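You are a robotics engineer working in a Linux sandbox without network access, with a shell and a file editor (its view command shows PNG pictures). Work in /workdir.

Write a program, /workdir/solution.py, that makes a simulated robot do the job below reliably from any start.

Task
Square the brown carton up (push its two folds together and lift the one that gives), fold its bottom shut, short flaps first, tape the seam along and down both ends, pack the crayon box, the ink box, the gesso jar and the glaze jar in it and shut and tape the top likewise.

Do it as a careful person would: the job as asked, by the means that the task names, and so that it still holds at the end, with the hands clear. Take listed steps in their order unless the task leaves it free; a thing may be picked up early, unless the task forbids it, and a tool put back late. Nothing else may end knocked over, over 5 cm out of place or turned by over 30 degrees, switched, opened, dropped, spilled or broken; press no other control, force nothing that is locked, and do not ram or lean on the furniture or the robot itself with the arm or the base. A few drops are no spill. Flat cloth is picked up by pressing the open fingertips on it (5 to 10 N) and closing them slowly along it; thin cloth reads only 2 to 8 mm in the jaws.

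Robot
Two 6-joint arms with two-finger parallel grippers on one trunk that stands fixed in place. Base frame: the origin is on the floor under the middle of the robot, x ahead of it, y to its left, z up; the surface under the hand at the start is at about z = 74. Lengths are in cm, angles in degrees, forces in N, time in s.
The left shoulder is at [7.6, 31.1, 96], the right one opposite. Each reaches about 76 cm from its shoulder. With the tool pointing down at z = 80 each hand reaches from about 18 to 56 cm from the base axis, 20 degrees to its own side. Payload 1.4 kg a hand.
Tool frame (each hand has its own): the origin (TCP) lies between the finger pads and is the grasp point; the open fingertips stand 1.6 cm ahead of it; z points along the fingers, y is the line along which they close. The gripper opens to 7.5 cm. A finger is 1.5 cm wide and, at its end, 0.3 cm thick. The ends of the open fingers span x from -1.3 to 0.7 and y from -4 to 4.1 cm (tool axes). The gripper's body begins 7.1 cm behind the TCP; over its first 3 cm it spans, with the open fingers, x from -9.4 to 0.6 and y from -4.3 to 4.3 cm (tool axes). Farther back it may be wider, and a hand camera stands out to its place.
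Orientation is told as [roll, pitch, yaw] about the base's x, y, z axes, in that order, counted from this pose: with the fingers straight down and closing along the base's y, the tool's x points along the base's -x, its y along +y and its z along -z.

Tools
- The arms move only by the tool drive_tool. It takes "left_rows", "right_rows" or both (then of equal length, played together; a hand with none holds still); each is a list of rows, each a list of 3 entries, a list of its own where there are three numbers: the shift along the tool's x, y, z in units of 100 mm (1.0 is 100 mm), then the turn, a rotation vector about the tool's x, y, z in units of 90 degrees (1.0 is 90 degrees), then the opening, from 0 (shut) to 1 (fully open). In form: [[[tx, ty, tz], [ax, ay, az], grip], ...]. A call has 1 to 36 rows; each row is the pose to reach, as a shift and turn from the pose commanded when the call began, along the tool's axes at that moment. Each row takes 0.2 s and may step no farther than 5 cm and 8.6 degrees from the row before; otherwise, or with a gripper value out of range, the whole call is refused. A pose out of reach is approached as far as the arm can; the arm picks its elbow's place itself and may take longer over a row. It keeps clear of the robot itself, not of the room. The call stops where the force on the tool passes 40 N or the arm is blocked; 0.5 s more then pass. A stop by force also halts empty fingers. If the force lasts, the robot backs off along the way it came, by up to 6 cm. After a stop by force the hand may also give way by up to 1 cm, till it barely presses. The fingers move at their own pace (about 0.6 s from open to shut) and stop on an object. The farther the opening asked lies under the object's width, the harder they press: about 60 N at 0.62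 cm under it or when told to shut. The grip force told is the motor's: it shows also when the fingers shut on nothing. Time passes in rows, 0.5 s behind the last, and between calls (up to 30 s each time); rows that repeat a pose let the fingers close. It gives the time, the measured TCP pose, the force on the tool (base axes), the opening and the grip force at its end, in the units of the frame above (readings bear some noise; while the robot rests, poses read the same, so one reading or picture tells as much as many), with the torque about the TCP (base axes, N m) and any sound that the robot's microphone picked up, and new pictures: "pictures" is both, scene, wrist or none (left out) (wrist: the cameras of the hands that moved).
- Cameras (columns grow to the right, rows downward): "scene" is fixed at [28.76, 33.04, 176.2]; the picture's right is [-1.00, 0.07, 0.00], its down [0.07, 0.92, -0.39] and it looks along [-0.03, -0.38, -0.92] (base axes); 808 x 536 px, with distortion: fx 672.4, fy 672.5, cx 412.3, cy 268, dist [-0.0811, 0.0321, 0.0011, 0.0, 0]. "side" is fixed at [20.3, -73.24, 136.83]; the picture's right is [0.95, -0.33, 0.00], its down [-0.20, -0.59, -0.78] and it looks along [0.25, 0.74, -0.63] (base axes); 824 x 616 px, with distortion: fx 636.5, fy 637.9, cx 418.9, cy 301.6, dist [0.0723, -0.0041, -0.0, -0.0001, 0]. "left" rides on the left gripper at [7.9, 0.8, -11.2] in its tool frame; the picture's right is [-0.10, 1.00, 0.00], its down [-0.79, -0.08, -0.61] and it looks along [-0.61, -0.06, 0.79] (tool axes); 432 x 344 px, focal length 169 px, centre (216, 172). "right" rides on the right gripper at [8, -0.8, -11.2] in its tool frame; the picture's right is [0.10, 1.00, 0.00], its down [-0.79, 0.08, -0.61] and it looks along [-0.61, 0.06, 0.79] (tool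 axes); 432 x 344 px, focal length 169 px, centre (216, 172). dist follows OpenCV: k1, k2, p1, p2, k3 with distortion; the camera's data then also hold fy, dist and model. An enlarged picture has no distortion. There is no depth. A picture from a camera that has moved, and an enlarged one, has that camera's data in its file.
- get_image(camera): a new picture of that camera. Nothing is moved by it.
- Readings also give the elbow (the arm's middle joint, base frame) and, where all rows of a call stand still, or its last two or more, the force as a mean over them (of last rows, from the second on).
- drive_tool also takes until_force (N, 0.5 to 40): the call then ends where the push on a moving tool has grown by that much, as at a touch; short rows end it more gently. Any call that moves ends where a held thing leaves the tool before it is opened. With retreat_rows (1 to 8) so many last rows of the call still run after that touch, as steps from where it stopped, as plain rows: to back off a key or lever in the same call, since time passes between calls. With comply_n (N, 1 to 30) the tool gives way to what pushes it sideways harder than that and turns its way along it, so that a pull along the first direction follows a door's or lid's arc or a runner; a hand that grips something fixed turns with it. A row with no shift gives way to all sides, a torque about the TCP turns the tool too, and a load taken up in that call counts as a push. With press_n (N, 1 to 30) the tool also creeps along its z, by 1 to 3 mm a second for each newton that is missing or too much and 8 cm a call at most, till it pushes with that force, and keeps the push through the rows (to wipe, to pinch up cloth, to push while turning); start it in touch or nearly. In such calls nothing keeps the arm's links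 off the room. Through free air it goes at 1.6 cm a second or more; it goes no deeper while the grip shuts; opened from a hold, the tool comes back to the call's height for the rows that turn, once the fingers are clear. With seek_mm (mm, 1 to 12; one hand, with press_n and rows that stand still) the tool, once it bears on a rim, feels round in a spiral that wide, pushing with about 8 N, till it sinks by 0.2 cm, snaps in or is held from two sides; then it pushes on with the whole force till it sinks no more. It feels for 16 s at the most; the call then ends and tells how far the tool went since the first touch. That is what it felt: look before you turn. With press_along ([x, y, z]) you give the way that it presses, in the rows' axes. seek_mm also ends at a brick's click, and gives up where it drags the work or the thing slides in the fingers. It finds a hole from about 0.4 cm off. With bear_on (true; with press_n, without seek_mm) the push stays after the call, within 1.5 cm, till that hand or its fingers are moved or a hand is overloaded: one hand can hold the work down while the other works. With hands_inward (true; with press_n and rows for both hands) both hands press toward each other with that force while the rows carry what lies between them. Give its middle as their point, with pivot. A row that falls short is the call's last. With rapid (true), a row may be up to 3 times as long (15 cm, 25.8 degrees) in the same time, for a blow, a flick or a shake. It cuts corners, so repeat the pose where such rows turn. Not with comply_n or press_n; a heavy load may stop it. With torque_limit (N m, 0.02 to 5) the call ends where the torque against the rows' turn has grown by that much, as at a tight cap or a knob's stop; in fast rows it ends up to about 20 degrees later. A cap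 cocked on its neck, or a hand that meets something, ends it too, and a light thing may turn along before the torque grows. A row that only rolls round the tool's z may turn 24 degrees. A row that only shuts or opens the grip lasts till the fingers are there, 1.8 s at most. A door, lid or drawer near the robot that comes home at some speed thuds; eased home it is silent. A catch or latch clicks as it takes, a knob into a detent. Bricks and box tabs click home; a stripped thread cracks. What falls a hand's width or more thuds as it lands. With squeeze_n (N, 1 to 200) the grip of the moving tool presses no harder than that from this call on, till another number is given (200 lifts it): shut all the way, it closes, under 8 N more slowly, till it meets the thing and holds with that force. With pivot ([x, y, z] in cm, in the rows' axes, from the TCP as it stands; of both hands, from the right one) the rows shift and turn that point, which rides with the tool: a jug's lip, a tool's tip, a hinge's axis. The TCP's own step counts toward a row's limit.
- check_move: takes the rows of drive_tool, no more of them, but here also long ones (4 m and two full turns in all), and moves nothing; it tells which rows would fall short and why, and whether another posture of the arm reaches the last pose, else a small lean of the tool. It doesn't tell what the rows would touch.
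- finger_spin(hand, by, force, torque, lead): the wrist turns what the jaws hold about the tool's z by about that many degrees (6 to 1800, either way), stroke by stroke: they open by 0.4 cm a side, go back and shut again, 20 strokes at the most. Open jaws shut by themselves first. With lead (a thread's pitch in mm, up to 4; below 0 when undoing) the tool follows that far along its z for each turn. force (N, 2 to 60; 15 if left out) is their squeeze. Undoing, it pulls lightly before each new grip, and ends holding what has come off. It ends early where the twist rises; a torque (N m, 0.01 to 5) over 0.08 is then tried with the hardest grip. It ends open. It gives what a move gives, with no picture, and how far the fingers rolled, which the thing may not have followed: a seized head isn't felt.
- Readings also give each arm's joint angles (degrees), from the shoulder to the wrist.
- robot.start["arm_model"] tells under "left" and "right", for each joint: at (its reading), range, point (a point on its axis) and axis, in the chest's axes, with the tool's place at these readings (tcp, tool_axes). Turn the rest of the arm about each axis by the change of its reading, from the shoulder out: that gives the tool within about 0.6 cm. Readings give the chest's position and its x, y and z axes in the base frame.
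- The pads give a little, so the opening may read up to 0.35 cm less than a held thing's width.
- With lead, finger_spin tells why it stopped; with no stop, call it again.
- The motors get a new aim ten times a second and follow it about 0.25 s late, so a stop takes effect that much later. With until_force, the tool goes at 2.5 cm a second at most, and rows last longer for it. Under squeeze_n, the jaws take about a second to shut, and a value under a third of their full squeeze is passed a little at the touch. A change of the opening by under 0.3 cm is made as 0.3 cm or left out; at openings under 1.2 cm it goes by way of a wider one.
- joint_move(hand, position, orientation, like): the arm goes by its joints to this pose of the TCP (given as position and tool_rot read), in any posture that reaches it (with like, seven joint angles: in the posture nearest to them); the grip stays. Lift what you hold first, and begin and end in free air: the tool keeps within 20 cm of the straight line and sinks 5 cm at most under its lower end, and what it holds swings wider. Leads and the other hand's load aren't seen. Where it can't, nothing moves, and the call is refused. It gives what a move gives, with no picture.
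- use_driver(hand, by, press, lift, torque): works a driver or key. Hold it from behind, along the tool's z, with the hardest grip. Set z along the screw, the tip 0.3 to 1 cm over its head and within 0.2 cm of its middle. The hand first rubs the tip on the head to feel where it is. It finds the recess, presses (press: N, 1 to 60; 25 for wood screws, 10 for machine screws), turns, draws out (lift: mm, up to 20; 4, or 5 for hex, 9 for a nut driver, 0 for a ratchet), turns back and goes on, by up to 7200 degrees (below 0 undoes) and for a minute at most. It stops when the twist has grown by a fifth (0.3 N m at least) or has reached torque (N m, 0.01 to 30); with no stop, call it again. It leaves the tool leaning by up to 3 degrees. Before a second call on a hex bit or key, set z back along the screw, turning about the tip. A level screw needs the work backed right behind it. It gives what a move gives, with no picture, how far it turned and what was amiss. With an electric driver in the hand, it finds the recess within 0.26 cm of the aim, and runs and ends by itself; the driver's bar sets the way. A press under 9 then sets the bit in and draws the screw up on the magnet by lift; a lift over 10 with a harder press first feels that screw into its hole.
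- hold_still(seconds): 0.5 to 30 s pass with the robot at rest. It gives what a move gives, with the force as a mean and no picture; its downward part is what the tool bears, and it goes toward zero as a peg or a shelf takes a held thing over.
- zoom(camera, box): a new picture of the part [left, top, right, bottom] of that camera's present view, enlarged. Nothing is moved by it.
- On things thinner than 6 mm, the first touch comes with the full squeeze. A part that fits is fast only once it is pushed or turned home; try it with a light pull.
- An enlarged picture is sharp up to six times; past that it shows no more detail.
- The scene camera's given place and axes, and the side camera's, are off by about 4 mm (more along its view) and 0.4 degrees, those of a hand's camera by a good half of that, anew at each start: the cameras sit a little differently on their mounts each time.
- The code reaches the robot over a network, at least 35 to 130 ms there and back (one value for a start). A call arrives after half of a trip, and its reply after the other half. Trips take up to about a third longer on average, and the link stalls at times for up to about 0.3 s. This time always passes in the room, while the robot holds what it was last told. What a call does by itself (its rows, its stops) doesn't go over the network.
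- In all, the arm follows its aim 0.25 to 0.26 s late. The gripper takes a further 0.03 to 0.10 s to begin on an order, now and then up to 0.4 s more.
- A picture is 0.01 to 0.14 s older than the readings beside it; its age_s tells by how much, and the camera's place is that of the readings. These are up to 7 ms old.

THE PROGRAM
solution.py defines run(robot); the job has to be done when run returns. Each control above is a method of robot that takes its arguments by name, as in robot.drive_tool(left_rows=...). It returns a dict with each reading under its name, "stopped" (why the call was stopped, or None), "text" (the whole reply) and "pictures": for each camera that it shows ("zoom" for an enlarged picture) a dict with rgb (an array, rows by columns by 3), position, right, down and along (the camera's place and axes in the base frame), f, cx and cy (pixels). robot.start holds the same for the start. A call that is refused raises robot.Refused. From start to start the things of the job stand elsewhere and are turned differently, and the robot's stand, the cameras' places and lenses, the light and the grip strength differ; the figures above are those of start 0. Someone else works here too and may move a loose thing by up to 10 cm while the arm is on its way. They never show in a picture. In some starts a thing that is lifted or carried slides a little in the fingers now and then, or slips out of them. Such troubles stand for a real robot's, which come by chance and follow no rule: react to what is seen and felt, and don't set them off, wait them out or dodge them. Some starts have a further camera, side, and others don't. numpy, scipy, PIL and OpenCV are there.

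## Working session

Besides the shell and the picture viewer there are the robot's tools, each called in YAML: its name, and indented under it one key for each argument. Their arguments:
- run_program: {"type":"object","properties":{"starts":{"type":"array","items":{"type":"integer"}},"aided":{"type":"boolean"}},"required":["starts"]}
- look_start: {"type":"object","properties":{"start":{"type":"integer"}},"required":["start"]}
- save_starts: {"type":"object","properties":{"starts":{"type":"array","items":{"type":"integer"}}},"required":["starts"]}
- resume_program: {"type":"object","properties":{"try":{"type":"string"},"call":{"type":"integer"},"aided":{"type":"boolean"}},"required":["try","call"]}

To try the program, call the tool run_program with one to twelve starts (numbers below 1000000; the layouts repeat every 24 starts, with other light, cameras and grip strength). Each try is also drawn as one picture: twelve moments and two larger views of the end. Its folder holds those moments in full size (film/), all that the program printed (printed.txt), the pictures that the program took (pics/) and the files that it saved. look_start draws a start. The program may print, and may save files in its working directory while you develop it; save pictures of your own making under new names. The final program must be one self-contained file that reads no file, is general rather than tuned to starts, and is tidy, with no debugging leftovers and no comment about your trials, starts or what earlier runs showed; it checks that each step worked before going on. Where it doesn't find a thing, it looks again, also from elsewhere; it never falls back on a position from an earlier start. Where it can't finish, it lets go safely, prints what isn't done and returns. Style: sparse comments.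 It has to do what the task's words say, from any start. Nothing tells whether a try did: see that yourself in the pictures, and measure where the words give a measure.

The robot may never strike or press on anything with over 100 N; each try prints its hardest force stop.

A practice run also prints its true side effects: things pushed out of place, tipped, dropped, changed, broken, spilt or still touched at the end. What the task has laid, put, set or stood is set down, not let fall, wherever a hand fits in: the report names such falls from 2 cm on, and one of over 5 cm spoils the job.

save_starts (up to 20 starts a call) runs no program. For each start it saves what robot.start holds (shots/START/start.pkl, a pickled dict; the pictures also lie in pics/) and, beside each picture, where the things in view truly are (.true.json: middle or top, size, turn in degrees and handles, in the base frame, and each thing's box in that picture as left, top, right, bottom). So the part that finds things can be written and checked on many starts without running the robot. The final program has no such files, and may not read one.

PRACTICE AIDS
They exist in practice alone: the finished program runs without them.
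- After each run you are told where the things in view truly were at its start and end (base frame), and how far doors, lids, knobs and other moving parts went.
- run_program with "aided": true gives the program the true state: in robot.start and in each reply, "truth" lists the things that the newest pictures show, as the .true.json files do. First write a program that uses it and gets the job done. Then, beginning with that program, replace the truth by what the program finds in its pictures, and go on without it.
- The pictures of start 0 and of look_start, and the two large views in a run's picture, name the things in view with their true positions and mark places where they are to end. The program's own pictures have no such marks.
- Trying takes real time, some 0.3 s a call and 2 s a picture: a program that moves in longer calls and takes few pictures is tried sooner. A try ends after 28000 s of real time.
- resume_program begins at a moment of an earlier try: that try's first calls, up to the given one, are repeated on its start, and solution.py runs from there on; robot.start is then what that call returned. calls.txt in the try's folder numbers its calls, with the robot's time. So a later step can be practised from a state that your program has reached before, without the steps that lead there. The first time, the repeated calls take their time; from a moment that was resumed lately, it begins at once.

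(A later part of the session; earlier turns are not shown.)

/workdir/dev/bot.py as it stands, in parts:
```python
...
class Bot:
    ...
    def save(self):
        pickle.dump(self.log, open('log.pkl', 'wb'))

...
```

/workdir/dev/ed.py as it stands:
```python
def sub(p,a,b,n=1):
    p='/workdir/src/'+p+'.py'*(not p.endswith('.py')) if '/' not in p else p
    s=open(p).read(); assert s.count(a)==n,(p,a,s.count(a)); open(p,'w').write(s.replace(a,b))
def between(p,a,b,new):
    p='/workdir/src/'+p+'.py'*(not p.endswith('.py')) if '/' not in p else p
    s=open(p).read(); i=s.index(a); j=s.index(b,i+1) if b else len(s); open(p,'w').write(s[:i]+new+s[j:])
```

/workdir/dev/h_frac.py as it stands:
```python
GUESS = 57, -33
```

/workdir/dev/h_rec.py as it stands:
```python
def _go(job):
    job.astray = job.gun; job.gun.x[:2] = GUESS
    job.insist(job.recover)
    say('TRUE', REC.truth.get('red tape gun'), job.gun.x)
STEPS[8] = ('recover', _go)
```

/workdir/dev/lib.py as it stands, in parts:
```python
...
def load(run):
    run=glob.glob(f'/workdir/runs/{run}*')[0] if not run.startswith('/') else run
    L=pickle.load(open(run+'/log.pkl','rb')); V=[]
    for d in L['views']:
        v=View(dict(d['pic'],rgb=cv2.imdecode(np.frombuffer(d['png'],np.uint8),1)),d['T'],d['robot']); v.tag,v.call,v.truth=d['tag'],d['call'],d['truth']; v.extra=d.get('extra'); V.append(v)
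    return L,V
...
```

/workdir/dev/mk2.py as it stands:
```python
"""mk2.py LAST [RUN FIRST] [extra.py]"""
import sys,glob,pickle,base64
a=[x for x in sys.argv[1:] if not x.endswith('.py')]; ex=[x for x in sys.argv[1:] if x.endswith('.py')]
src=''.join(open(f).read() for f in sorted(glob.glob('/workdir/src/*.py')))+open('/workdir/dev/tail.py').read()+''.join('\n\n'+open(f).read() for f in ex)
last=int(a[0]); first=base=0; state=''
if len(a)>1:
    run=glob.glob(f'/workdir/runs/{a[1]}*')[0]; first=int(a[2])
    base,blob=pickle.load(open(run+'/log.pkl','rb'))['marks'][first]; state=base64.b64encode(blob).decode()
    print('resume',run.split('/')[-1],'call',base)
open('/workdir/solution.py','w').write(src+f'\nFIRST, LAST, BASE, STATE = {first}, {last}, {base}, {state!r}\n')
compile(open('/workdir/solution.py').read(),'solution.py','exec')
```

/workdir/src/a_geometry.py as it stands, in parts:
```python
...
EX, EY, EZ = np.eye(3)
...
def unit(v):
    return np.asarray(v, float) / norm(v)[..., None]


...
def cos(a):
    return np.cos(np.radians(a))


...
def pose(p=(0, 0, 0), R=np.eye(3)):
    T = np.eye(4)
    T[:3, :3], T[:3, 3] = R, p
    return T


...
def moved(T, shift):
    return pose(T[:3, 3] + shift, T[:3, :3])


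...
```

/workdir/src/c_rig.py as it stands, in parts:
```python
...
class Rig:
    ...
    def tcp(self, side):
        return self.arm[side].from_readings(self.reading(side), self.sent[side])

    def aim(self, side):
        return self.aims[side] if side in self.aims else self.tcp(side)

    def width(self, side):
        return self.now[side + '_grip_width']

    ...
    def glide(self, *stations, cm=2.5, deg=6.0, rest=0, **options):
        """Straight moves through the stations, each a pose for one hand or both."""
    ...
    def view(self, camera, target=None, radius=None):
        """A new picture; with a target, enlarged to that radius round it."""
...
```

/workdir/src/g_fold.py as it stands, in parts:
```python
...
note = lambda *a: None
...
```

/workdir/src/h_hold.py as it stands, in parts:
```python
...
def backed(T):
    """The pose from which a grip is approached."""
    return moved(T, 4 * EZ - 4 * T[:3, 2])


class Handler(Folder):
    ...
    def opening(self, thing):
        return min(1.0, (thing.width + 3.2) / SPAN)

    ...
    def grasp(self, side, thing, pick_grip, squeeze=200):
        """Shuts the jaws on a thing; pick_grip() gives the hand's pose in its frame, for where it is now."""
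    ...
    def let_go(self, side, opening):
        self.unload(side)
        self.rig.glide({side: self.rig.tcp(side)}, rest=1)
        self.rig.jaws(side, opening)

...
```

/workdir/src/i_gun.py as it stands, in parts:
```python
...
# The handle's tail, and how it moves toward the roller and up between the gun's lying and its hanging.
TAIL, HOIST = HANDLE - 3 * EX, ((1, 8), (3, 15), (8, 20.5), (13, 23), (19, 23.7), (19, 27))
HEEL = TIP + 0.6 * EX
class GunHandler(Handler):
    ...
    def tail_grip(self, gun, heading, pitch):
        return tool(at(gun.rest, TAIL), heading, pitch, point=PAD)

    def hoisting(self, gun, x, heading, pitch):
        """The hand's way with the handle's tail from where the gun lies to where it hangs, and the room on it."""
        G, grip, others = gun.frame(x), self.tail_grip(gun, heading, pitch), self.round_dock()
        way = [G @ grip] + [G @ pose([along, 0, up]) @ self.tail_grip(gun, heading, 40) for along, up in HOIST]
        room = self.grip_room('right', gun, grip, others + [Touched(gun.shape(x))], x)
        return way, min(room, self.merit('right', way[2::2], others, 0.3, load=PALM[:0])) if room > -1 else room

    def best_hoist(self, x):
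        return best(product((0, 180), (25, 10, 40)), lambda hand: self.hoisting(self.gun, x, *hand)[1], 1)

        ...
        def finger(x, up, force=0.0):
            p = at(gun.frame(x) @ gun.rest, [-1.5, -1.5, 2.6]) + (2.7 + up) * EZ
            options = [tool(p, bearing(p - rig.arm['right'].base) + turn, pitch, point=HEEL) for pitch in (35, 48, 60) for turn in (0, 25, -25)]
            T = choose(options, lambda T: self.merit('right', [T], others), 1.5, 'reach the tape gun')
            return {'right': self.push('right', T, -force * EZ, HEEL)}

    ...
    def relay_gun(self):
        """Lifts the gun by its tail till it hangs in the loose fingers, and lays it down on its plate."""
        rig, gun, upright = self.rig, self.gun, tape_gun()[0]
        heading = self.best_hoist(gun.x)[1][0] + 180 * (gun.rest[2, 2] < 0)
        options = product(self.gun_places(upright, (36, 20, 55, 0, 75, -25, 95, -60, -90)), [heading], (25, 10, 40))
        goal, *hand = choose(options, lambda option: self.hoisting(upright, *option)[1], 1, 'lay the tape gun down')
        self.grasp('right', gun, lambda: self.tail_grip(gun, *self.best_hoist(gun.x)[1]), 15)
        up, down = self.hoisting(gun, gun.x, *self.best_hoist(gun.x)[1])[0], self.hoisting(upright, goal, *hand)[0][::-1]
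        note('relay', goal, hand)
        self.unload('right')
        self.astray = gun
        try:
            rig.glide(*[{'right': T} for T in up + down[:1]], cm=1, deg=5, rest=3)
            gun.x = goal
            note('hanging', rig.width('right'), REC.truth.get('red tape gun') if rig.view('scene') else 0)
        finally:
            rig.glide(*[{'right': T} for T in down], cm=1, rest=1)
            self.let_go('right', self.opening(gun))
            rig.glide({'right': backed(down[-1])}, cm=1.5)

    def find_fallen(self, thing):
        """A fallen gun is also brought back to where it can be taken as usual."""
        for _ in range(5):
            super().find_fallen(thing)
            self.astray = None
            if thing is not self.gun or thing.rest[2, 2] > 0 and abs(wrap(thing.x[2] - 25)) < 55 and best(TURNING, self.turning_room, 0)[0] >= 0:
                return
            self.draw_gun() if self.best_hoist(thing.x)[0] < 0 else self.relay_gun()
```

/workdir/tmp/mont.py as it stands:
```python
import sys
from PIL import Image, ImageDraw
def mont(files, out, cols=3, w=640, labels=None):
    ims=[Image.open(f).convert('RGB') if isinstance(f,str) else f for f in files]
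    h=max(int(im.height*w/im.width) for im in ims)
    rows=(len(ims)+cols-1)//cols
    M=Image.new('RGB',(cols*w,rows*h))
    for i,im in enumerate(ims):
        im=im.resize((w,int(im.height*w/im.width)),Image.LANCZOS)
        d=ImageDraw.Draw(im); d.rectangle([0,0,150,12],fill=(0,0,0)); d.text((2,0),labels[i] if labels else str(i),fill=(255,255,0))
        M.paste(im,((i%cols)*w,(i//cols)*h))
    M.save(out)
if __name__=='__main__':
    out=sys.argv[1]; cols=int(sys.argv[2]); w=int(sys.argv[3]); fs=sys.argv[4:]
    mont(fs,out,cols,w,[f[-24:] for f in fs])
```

```bash
cd /workdir && python3 - <<'E'
exec(open('dev/ed.py').read())
between('i_gun',"        rig.glide(*[finger(x, 0, 14) for x in np.linspace","    def relay_gun",'''        # The soft arm trails its aim.
        beyond = goal + np.r_[4 * unit(goal[:2] - gun.x[:2]), 0, 0]
        rig.glide(*[finger(x, 0, 14) for x in np.linspace(gun.x, beyond, 4)], cm=0.8, deg=3, rest=1)
        rig.glide({'right': rig.tcp('right')}, finger(goal, 6), cm=1.5)
        gun.x = goal

''')
E
python3 dev/mk2.py 8 076_start505 8 dev/h_frac.py dev/h_rec.py
```

```text
resume 076_start505 call 176
```

resume_program:
  try: "076_start505"
  call: 176
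  aided: true

```text
start 505: the program ran to its end; ended at 619 s after 64 calls; force stops 1, the hardest at 45 N; side effects: table easel leaflet was pushed out of place; mini rail was pushed out of place; mini mast was pushed out of place; mini upright1 was pushed out of place; kit gun is still touched; picture: runs/078_start505/film.png
truly, at the start (base frame, cm): brown carton middle [42.5, -8.3, 74.2], turned -82.0 degrees; crayon box middle [46.6, 11.0, 75.2], turned -83.0 degrees; brown carton inside top [38.1, -9.0, 82.3], turned -82.0 degrees; ink box middle [57.9, 9.6, 75.8], turned -174.0 degrees; gesso jar middle [37.0, 8.4, 76.0], turned -86.0 degrees; glaze jar middle [38.2, 18.5, 76.0], turned 20.0 degrees; brown carton back bottom flap middle [35.7, -25.4, 75.1], turned to 0.0 degrees (shut 90.0, open 0.0); brown carton front bottom flap middle [33.5, -9.6, 74.2], turned to 0.0 degrees (shut 90.0, open 0.0); brown carton left bottom flap middle [33.4, -6.6, 74.8], turned to 0.0 degrees (shut 90.0, open 0.0); brown carton back wall middle [44.8, -24.2, 75.1], turned to 178.0 degrees (shut 90.0, open 0.0); brown carton left wall middle [42.1, -5.4, 74.8], turned to 2.0 degrees (shut 90.0, open 0.0); brown carton back top flap middle [53.8, -22.9, 75.1], turned to 0.0 degrees (shut 90.0, open 0.0); brown carton front top flap middle [51.6, -7.0, 74.2], turned to 0.0 degrees (shut 90.0, open 0.0); brown carton left top flap middle [50.7, -4.1, 74.8], turned to 0.0 degrees (shut 90.0, open 0.0); red tape gun middle [49.7, -47.2, 76.9], turned -4.0 degrees; leaflet middle [74.1, -16.5, 87.3], turned -90.0 degrees
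truly, at the end (base frame, cm): brown carton middle [54.8, -30.9, 87.1], turned 19.0 degrees; crayon box middle [47.6, 12.0, 75.2], turned -74.0 degrees; brown carton inside top [52.2, -23.1, 91.6], turned 19.0 degrees; ink box middle [57.9, 9.6, 75.8], turned -174.0 degrees; gesso jar middle [36.7, 9.2, 76.0], turned -85.0 degrees; glaze jar middle [38.2, 18.5, 76.0], turned 20.0 degrees; red tape gun middle [20.9, -52.3, 94.5], turned 141.0 degrees; brown carton back bottom flap middle [50.4, -17.9, 95.3], turned to 41.1 degrees (shut 90.0, open 0.0); brown carton back wall middle [49.5, -15.4, 87.1], turned to 90.0 degrees (shut 90.0, open 0.0); brown carton left bottom flap middle [45.4, -25.4, 92.1], turned to 86.5 degrees (shut 90.0, open 0.0); brown carton left wall middle [41.6, -26.7, 87.1], turned to 90.0 degrees (shut 90.0, open 0.0); brown carton back top flap middle [49.6, -15.5, 78.0], turned to 1.6 degrees (shut 90.0, open 0.0); ledge peg middle [37.5, -79.0, 75.8], turned -90.0 degrees; brown carton right bottom flap middle [58.9, -20.8, 92.1], turned to 86.6 degrees (shut 90.0, open 0.0); brown carton left top flap middle [41.6, -26.7, 78.4], turned to 0.0 degrees (shut 90.0, open 0.0); brown carton front bottom flap middle [53.9, -28.2, 95.2], turned to 43.3 degrees (shut 90.0, open 0.0)
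truly, parts that move: brown carton back bottom flap turns from 90 (shut) to 0 (open) degrees: 0 at the start, 0 to 42.5 on the way, 41.1 at the end; brown carton front bottom flap turns from 90 (shut) to 0 (open) degrees: 0 at the start, 0 to 43.3 on the way, 43.3 at the end; brown carton left bottom flap turns from 90 (shut) to 0 (open) degrees: 0 at the start, 0 to 86.5 on the way, 86.5 at the end; brown carton back wall turns from 90 (shut) to 0 (open) degrees: 178 at the start, 90 to 178 on the way, 90 at the end; brown carton left wall turns from 90 (shut) to 0 (open) degrees: 2 at the start, 2 to 90 on the way, 90 at the end; brown carton back top flap turns from 90 (shut) to 0 (open) degrees: 0 at the start, 0 to 1.6 on the way, 1.6 at the end; brown carton front top flap turns from 90 (shut) to 0 (open) degrees: 0 at the start, 0 to 0.2 on the way, 0.1 at the end; brown carton left top flap turns from 90 (shut) to 0 (open) degrees: 0 at the start, 0 to 0 on the way, 0 at the end
ok 240 618 319
```

```bash
cd /workdir && grep -v "poor fit" $(ls -d runs/* | tail -1)/notes.txt | cut -c1-260
```

```text
#176 t415 == 8 recover
#181 t420    . fallen [(array([ 60.21, -41.65,  30.8 ,  73.7 ]), 0.10944198538313794), (array([ 60.21, -41.6 , 162.2 ,  73.7 ]), 0.5394976206403959)]
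#184 t436   see tape gun [ 60.31 -41.8  161.8   73.7 ] q 0.62 2 handle [ 73.09 -43.26] true [ 72.1 -47.9  76.1] 163.00 176
#192 t452    . fallen [(array([ 42.1 , -50.65, 171.4 ,  73.7 ]), 0.035240009817101126), (array([ 45.25, -41.65, 156.6 ,  73.7 ]), 0.5675616263947801)]
#195 t474   see tape gun [ 45.4 -41.7 156.6  73.7] q 0.75 1 handle [ 58.   -44.32] true [ 56.4 -49.   76.1] 157.00 176
#199 t482    . relay [ 47.  -42.   36.   73.7] [360, 25]
#204 t506 STOP stopped in row 7 (right hand): the force on the tool passed its limit at 45 N (the readings are from after the stop); the commanded pose is 
#204 t506 PRINT Once more: a move was cut short: stopped in row 7 (right hand): the force on the tool passed its limit at 45 N (the readings are from after the stop); the commanded pose is now the measured one.
#209 t512    . fallen [(array([ 42.2, -23.9, -44. ,  73.7]), 0.12575175938952635), (array([ 34.8, -26.8, -52. ,  73.7]), 0.06322838074736979)]
#212 t529    . fallen [(array([ 35.5, -29.2, -77.2,  73.7]), 0.006169780335896838), (array([ 34.65, -29.1 , 149.6 ,  73.7 ]), 0.14987420835625911)]
#215 t546    . fallen [(array([ 37.95, -58.  , -40.8 ,  73.7 ]), 0.02645886392773556), (array([ 34.45, -28.  ,  84.8 ,  73.7 ]), 0.16659691972174592)]
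#240 t618 PRINT Once more: the tape gun is not to be seen.
#240 t618 TRUE {'name': 'red tape gun', 'centre': [20.9, -52.3, 94.5], 'size': [30.7, 12.5, 5.8], 'yaw': 141.0, 'tilt': 122, 'foot_top_z': [79.9, 109.0], 'handles': [[23.7, -56.8, 102.4]], 'call': 240} [ 34.45 -23.4   85.4   73.7 ]
```

```bash
cd /workdir && python3 - <<'E'
exec(open('/workdir/dev/lib.py').read())
L,V=load('078_start505')
for r in L['log']:
    if 195<=r['call']<=207 and 'right_position' in r: print(r['call'],r['name'],r['time'],r.get('right_grip_width'),r.get('right_grasp_force'),np.round(r.get('right_position'),1),r['right_contact_force'],r.get('heard'))
import glob
f=sorted(glob.glob('/workdir/runs/078_start505/film/*')); print([x.split('/')[-1] for x in f])
W=Image.new('RGB',(1500,400))
for i,x in enumerate(f[3:6]): W.paste(Image.open(x).resize((500,400)),(500*i,0))
W.save('/workdir/tmp/ov.png')
E
```

```text
196 drive_tool 476.5 5.13 0.1 [ 58.  -50.   79.2] [-2.5, 0.3, 0.3] None
197 drive_tool 477.8 5.13 0.1 [ 58.1 -50.   76.8] [0.3, 0.4, 0.9] None
198 drive_tool 478.8 5.13 0.1 [ 58.1 -50.   76.8] [0.0, 0.5, 0.1] None
199 drive_tool 481.7 2.18 17.0 [ 58.1 -50.   76.6] [-1.8, -0.2, 0.1] None
200 drive_tool 489.5 2.21 17.6 [ 43.6 -43.8  99.3] [2.5, -0.2, 1.0] None
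201 drive_tool 495.6 2.18 17.1 [ 50.9 -42.2 103.7] [-1.1, 0.9, -5.2] None
203 drive_tool 503.8 2.65 20.9 [ 44.  -54.9  89. ] [-6.8, 5.9, 25.2] None
204 drive_tool 505.6 2.79 5.6 [ 48.8 -56.6  88. ] [-1.4, 0.4, 3.8] None
205 hold_still 508.1 2.31 10.7 [ 48.9 -56.8  88.3] [1.9, -0.9, 3.7] None
206 drive_tool 510.8 2.21 12.4 [ 31.7 -41.4  96.8] [0.3, 1.3, -3.4] None
207 joint_move 511.7 2.21 12.6 [ 31.2 -41.9  96.1] [-0.1, -0.3, -4.0] None
['00_413s.png', '01_436s.png', '02_436s.png', '03_472s.png', '04_496s.png', '05_529s.png', '06_529s.png', '07_561s.png', '08_573s.png', '09_616s.png', '10_616s.png', '11_619s.png']
```

View /workdir/tmp/ov.png

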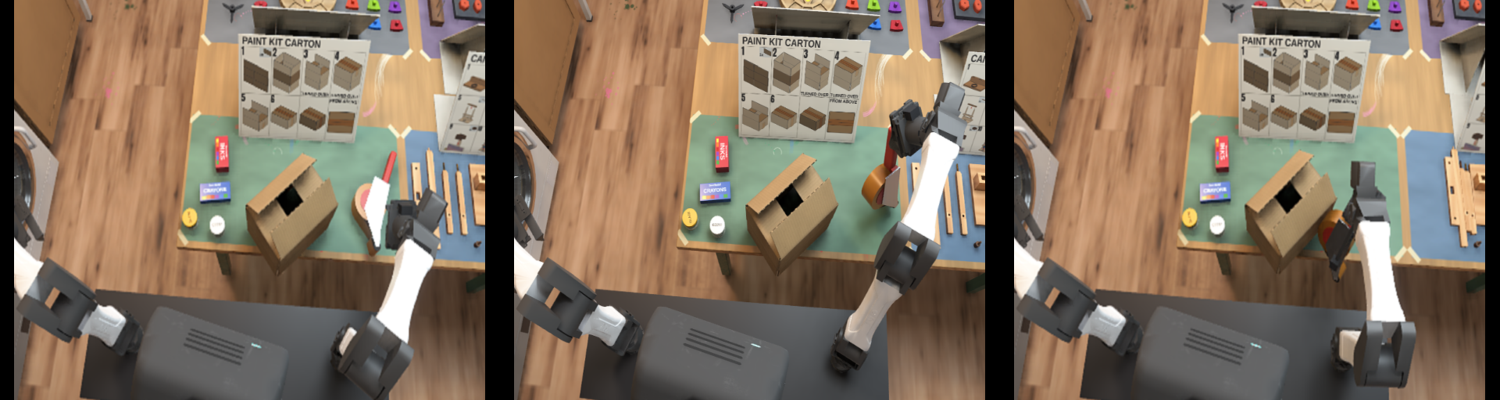

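```bash
cd /workdir && python3 - <<'E'
exec(open('dev/ed.py').read())
sub('i_gun','''        way = [G @ grip] + [G @ pose([along, 0, up]) @ self.tail_grip(gun, heading, 40) for along, up in HOIST]
''','''        # The pads hinder its swing, so at the top the hand leans it toward the side on which it lies.
        pitches = [pitch, 40, 40 + 22 * cos(heading)]
        way = [G @ pose([along, 0, up]) @ self.tail_grip(gun, heading, np.interp(up, [0, 15, 23], pitches)) for along, up in HOIST]
''')
sub('i_gun','((1, 8), (3, 15)','((0, 0), (1, 8), (3, 15)')
between('i_gun',"        self.grasp('right', gun, lambda: self.tail_grip","    def find_fallen",'''        self.grasp('right', gun, lambda: self.tail_grip(gun, *self.best_hoist(gun.x)[1]), 9)
        way = self.hoisting(gun, gun.x, *self.best_hoist(gun.x)[1])[0] + self.hoisting(upright, goal, *hand)[0][::-1]
        note('relay', goal, hand)
        try:
            rig.glide(*[{'right': T} for T in way[:8]], cm=1, deg=4, rest=3)
            note('hanging', rig.width('right'), str(REC.truth.get('red tape gun') if rig.view('scene') else 0))
            rig.glide(*[{'right': T} for T in way[8:]], cm=1, deg=4, rest=1)
            gun.x = goal
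        finally:
            self.astray = gun
            self.let_go('right', self.opening(gun))
        rig.glide({'right': moved(way[-1], 3 * EZ)}, {'right': backed(way[-1])}, cm=1.5)

''')
E
python3 dev/mk2.py 8 076_start505 8 dev/h_frac.py dev/h_rec.py
```

```text
resume 076_start505 call 176
```

resume_program:
  try: "076_start505"
  call: 176
  aided: true

```text
start 505: the program ran to its end; ended at 516 s after 35 calls; force stops 0; side effects: none; picture: runs/079_start505/film.png
truly, at the start (base frame, cm): brown carton middle [42.5, -8.3, 74.2], turned -82.0 degrees; crayon box middle [46.6, 11.0, 75.2], turned -83.0 degrees; brown carton inside top [38.1, -9.0, 82.3], turned -82.0 degrees; ink box middle [57.9, 9.6, 75.8], turned -174.0 degrees; gesso jar middle [37.0, 8.4, 76.0], turned -86.0 degrees; glaze jar middle [38.2, 18.5, 76.0], turned 20.0 degrees; brown carton back bottom flap middle [35.7, -25.4, 75.1], turned to 0.0 degrees (shut 90.0, open 0.0); brown carton front bottom flap middle [33.5, -9.6, 74.2], turned to 0.0 degrees (shut 90.0, open 0.0); brown carton left bottom flap middle [33.4, -6.6, 74.8], turned to 0.0 degrees (shut 90.0, open 0.0); brown carton back wall middle [44.8, -24.2, 75.1], turned to 178.0 degrees (shut 90.0, open 0.0); brown carton left wall middle [42.1, -5.4, 74.8], turned to 2.0 degrees (shut 90.0, open 0.0); brown carton back top flap middle [53.8, -22.9, 75.1], turned to 0.0 degrees (shut 90.0, open 0.0); brown carton front top flap middle [51.6, -7.0, 74.2], turned to 0.0 degrees (shut 90.0, open 0.0); brown carton left top flap middle [50.7, -4.1, 74.8], turned to 0.0 degrees (shut 90.0, open 0.0); red tape gun middle [49.7, -47.2, 76.9], turned -4.0 degrees; leaflet middle [74.1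, -16.5, 87.3], turned -90.0 degrees
truly, at the end (base frame, cm): brown carton middle [32.4, -19.7, 87.1], turned -49.0 degrees; crayon box middle [46.6, 11.0, 75.2], turned -83.0 degrees; brown carton inside top [38.6, -14.4, 91.6], turned -49.0 degrees; ink box middle [57.9, 9.6, 75.8], turned -174.0 degrees; gesso jar middle [36.7, 9.2, 76.0], turned -85.0 degrees; glaze jar middle [38.2, 18.5, 76.0], turned 20.0 degrees; brown carton front bottom flap middle [34.4, -17.9, 95.3], turned to 41.7 degrees (shut 90.0, open 0.0); red tape gun middle [45.5, -45.3, 76.9], turned 35.0 degrees; brown carton right bottom flap middle [43.2, -19.8, 92.1], turned to 86.5 degrees (shut 90.0, open 0.0); brown carton right wall middle [45.9, -22.8, 87.1], turned to 89.9 degrees (shut 90.0, open 0.0); brown carton front top flap middle [32.4, -19.7, 78.0], turned to 0.2 degrees (shut 90.0, open 0.0); brown carton right top flap middle [45.8, -22.8, 78.4], turned to 1.0 degrees (shut 90.0, open 0.0); brown carton back bottom flap middle [42.7, -10.8, 95.2], turned to 42.5 degrees (shut 90.0, open 0.0); easel top rail middle [50.0, -59.5, 74.7], turned 0.0 degrees; brown carton left bottom flap middle [33.9, -9.0, 92.1], turned to 86.4 degrees (shut 90.0, open 0.0); easel mast middle [50.4, -65.0, 74.6], turned -90.0 degrees
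truly, parts that move: brown carton back bottom flap turns from 90 (shut) to 0 (open) degrees: 0 at the start, 0 to 42.5 on the way, 42.5 at the end; brown carton front bottom flap turns from 90 (shut) to 0 (open) degrees: 0 at the start, 0 to 41.7 on the way, 41.7 at the end; brown carton left bottom flap turns from 90 (shut) to 0 (open) degrees: 0 at the start, 0 to 86.4 on the way, 86.4 at the end; brown carton back wall turns from 90 (shut) to 0 (open) degrees: 178 at the start, 90.1 to 178 on the way, 90.1 at the end; brown carton left wall turns from 90 (shut) to 0 (open) degrees: 2 at the start, 2 to 89.9 on the way, 89.9 at the end; brown carton back top flap turns from 90 (shut) to 0 (open) degrees: 0 at the start, 0 to 0.8 on the way, 0.8 at the end; brown carton front top flap turns from 90 (shut) to 0 (open) degrees: 0 at the start, 0 to 0.2 on the way, 0.2 at the end; brown carton left top flap turns from 90 (shut) to 0 (open) degrees: 0 at the start, 0 to 0 on the way, 0 at the end
ok 211 516 104
```

```bash
cd /workdir && grep -v "poor fit" $(ls -d runs/* | tail -1)/notes.txt | cut -c1-230
```

```text
#176 t415 == 8 recover
#181 t420    . fallen [(array([ 60.26, -41.65,  36.  ,  73.7 ]), 0.1067470328130895), (array([ 60.26, -41.6 , 162.2 ,  73.7 ]), 0.5473053640895532)]
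#184 t435   see tape gun [ 60.31 -41.8  161.8   73.7 ] q 0.65 2 handle [ 73.09 -43.26] true [ 72.1 -47.9  76.1] 163.00 176
#192 t452    . fallen [(array([ 42.1 , -50.75, 171.4 ,  73.7 ]), 0.03874177129174601), (array([ 45.3 , -41.75, 156.6 ,  73.7 ]), 0.5911442292081065)]
#195 t477   see tape gun [ 45.4 -41.8 156.6  73.7] q 0.75 1 handle [ 58.   -44.42] true [ 56.5 -49.1  76.1] 157.00 176
#199 t484    . relay [ 47.  -42.   36.   73.7] [360, 25]
#202 t498    . hanging 2.21 {'name': 'red tape gun', 'centre': [51.6, -39.7, 90.6], 'size': [30.7, 12.5, 5.8], 'yaw': 33.0, 'tilt': 83, 'foot_top_z': [75.0, 106.3], 'handles': [[51.7, -41.7, 99.9]], 'call': 202}
#211 t516    . fallen [(array([ 47.75, -42.5 ,  34.8 ,  73.7 ]), 0.6881493592747919), (array([ 47.6 , -42.45,  55.4 ,  73.7 ]), 0.28149477340488605)]
#211 t516 TRUE {'name': 'red tape gun', 'centre': [45.5, -45.3, 76.9], 'size': [30.7, 12.5, 5.8], 'yaw': 35.0, 'tilt': 0, 'foot_top_z': [74.0, 79.8], 'handles': [[38.9, -52.0, 76.9]], 'call': 211} [ 47.75 -42.5   34.8   73.7 ]
```

```bash
cd /workdir; ls; wc -l src/*; ls dev; cat src/i_gun.py
```

```text
__pycache__
dev
pics
runs
shots
solution.py
src
start0
tmp
   228 src/a_geometry.py
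   228 src/b_view.py
   202 src/c_rig.py
   108 src/d_calibrate.py
   141 src/e_things.py
   216 src/f_bench.py
   234 src/g_fold.py
   134 src/h_hold.py
   132 src/i_gun.py
   151 src/i_tape.py
   117 src/j_pack.py
   121 src/k_job.py
  2012 total
body.py
bot.py
cam.py
dry.py
dryall.sh
e1.py
e10.py
e11.py
e12.py
e13.py
e2.py
e3.py
e4.py
e5.py
e6.py
e7.py
e8.py
e9.py
ed.py
ends.py
extra.py
final.py
h_drop.py
h_drop1.py
h_drop2.py
h_frac.py
h_rec.py
h_step.py
harvest.py
key.sh
kin.py
last.py
lg.py
lib.py
margins.py
mk.py
mk2.py
nt.sh
off.py
ov.py
replay.py
tail.py
x1.py


# ---------------------------------------------------------------- the tape gun

# The hand on the gun's handle: grips to turn it on the table, and the grip to work with.
TURNING = [tool(HANDLE + [along, 0, -0.5], pitch=pitch) for along, pitch in ((3.5, 20), (3.5, 28), (2, 35), (0, 40))]
WORKING = pose(HANDLE + [3.5, 0, -0.7], axes([sin(25), 0, -cos(25)], EX))
# The handle's tail, and how it moves toward the roller and up between the gun's lying and its hanging.
TAIL, HOIST = HANDLE - 3 * EX, ((0, 0), (1, 8), (3, 15), (8, 20.5), (13, 23), (19, 23.7), (19, 27))
HEEL = TIP + 0.6 * EX


class GunHandler(Handler):
    gun_home = None

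    def round_dock(self):
        """What the gun is to stay clear of on the table."""
        beyond_mat = Block(np.eye(4), [0, -150, 0], [150, self.right - 6, self.table + 2])
        return [self.board(), beyond_mat, Block(self.carton.frame(), [-9, -12, -20], [9, 12, 20])] + [thing.shape() for thing in self.loose]

    def turning_room(self, grip):
        return min(self.grip_room('right', self.gun, grip, [self.board()], x) for x in (self.gun.x, self.gun_home))

    def gun_way(self, goal):
        """The gun is drawn back before it turns, and turned before it is pushed home."""
        A, B = (self.gun.frame(x) @ self.held['right'][1] for x in (None, goal))
        late = 2.0 if B[0, 3] < A[0, 3] else 0.5
        return [pose(blend(A, B, s)[:3, 3], blend(A, B, s ** late)[:3, :3]) for s in np.linspace(0, 1, 7)]

    def slide_gun(self, pick_goal):
        """Turns the gun on the table, for the wrist cannot take the working grip the way it lies."""
        rig, gun = self.rig, self.gun
        self.grasp('right', gun, lambda: choose(TURNING, self.turning_room, 1, 'take the tape gun'))
        if self.gun_home is None:
            self.gun_home = gun.x.copy()
        goal = pick_goal()
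        way = self.gun_way(goal)
        rig.glide(*[{'right': moved(T, 0.2 * EZ)} for T in way], {'right': way[-1]}, cm=1, deg=4)
        gun.x = goal.copy()
        self.let_go('right', self.opening(gun))
        rig.glide({'right': moved(way[-1], 3 * EZ)}, {'right': backed(way[-1])}, cm=1.5)

    def gun_dock(self):
        (gun, turning), others = self.held['right'], self.round_dock()
        pivot = at(gun.frame(self.gun_home), turning[:3, 3])

        def dock(dx, dy, yaw):
            return np.array([*(pivot + [dx, dy, 0] - rot(EZ, yaw) @ turning[:3, 3])[:2], yaw, self.table])

        def room(x):
            swept = np.vstack([carried(T @ inv(turning), gun.balls) for T in self.gun_way(x)[2:]])
            return min(*(self.grip_room('right', gun, grip, others, x) for grip in (turning, WORKING)),
                       at(gun.frame(x), HANDLE)[0] - self.front - 2, *(block.gap(swept) - 0.5 for block in others))

        docks = [dock(dx, dy, yaw) for dx in (-4, -7, -2, -10, 0, -13, -16) for dy in (0, 2, -1.5, 4) for yaw in (36, 30, 42, 24, 50)]
        return choose(docks, room, 1.2, 'turn the tape gun')

    def take_gun(self):
        if self.gun_home is None or self.grip_room('right', self.gun, WORKING, self.neighbours(self.gun)) < 0:
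            self.slide_gun(self.gun_dock)
        self.grasp('right', self.gun, lambda: WORKING)
        self.lift('right')

    def tail_grip(self, gun, heading, pitch):
        return tool(at(gun.rest, TAIL), heading, pitch, point=PAD)

    def hoisting(self, gun, x, heading, pitch):
        """The hand's way with the handle's tail from where the gun lies to where it hangs, and the room on it."""
        G, grip, others = gun.frame(x), self.tail_grip(gun, heading, pitch), self.round_dock()
        # The pads hinder its swing, so at the top the hand leans it toward the side on which it lies.
        pitches = [pitch, 40, 40 + 22 * cos(heading)]
        way = [G @ pose([along, 0, up]) @ self.tail_grip(gun, heading, np.interp(up, [0, 15, 23], pitches)) for along, up in HOIST]
        room = self.grip_room('right', gun, grip, others + [Touched(gun.shape(x))], x)
        return way, min(room, self.merit('right', way[2::2], others, 0.3, load=PALM[:0])) if room > -1 else room

    def best_hoist(self, x):
        return best(product((0, 180), (25, 10, 40)), lambda hand: self.hoisting(self.gun, x, *hand)[1], 1)

    def gun_places(self, gun, yaws):
        """Free places on the right of the mat."""
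        others = self.round_dock()
        spots = product(self.front + np.array([14, 17, 11, 20, 8]), self.right + np.array([11, 8, 14, 5, 18]))
        places = [np.array([*spot, yaw, self.table]) for yaw, spot in product(yaws, spots)]
        return [x for x in places if min(block.gap(carried(gun.frame(x), gun.balls)) for block in others) > 0.5]

    def draw_gun(self):
        """Draws the gun within reach, with the shut fingertips pressed on its middle."""
        rig, gun, others = self.rig, self.gun, self.round_dock()

        def finger(x, up, force=0.0):
            p = at(gun.frame(x) @ gun.rest, [-1.5, -1.5, 2.6]) + (2.7 + up) * EZ
            options = [tool(p, bearing(p - rig.arm['right'].base) + turn, pitch, point=HEEL) for pitch in (35, 48, 60) for turn in (0, 25, -25)]
            T = choose(options, lambda T: self.merit('right', [T], others), 1.5, 'reach the tape gun')
            return {'right': self.push('right', T, -force * EZ, HEEL)}

        goal = choose(self.gun_places(gun, [gun.x[2]]), lambda x: self.best_hoist(x)[0], 1, 'draw the tape gun nearer')
        rig.grip['right'], self.astray = 0.0, gun
        self.hover(gun, lambda: finger(gun.x, 5))
        rig.glide(finger(gun.x, 1), finger(gun.x, 0, 14), cm=1, rest=1)
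        # The soft arm trails its aim.
        beyond = goal + np.r_[4 * unit(goal[:2] - gun.x[:2]), 0, 0]
        rig.glide(*[finger(x, 0, 14) for x in np.linspace(gun.x, beyond, 4)], cm=0.8, deg=3, rest=1)
        rig.glide({'right': rig.tcp('right')}, finger(goal, 6), cm=1.5)
        gun.x = goal

    def relay_gun(self):
        """Lifts the gun by its tail till it hangs in the loose fingers, and lays it down on its plate."""
        rig, gun, upright = self.rig, self.gun, tape_gun()[0]
        heading = self.best_hoist(gun.x)[1][0] + 180 * (gun.rest[2, 2] < 0)
        options = product(self.gun_places(upright, (36, 20, 55, 0, 75, -25, 95, -60, -90)), [heading], (25, 10, 40))
        goal, *hand = choose(options, lambda option: self.hoisting(upright, *option)[1], 1, 'lay the tape gun down')
        self.grasp('right', gun, lambda: self.tail_grip(gun, *self.best_hoist(gun.x)[1]), 9)
        way = self.hoisting(gun, gun.x, *self.best_hoist(gun.x)[1])[0] + self.hoisting(upright, goal, *hand)[0][::-1]
        note('relay', goal, hand)
        try:
            rig.glide(*[{'right': T} for T in way[:8]], cm=1, deg=4, rest=3)
            note('hanging', rig.width('right'), str(REC.truth.get('red tape gun') if rig.view('scene') else 0))
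            rig.glide(*[{'right': T} for T in way[8:]], cm=1, deg=4, rest=1)
            gun.x = goal
        finally:
            self.astray = gun
            self.let_go('right', self.opening(gun))
        rig.glide({'right': moved(way[-1], 3 * EZ)}, {'right': backed(way[-1])}, cm=1.5)

    def find_fallen(self, thing):
        """A fallen gun is also brought back to where it can be taken as usual."""
        for _ in range(5):
            super().find_fallen(thing)
            self.astray = None
            if thing is not self.gun or thing.rest[2, 2] > 0 and abs(wrap(thing.x[2] - 25)) < 55 and best(TURNING, self.turning_room, 0)[0] >= 0:
                return
            self.draw_gun() if self.best_hoist(thing.x)[0] < 0 else self.relay_gun()
```

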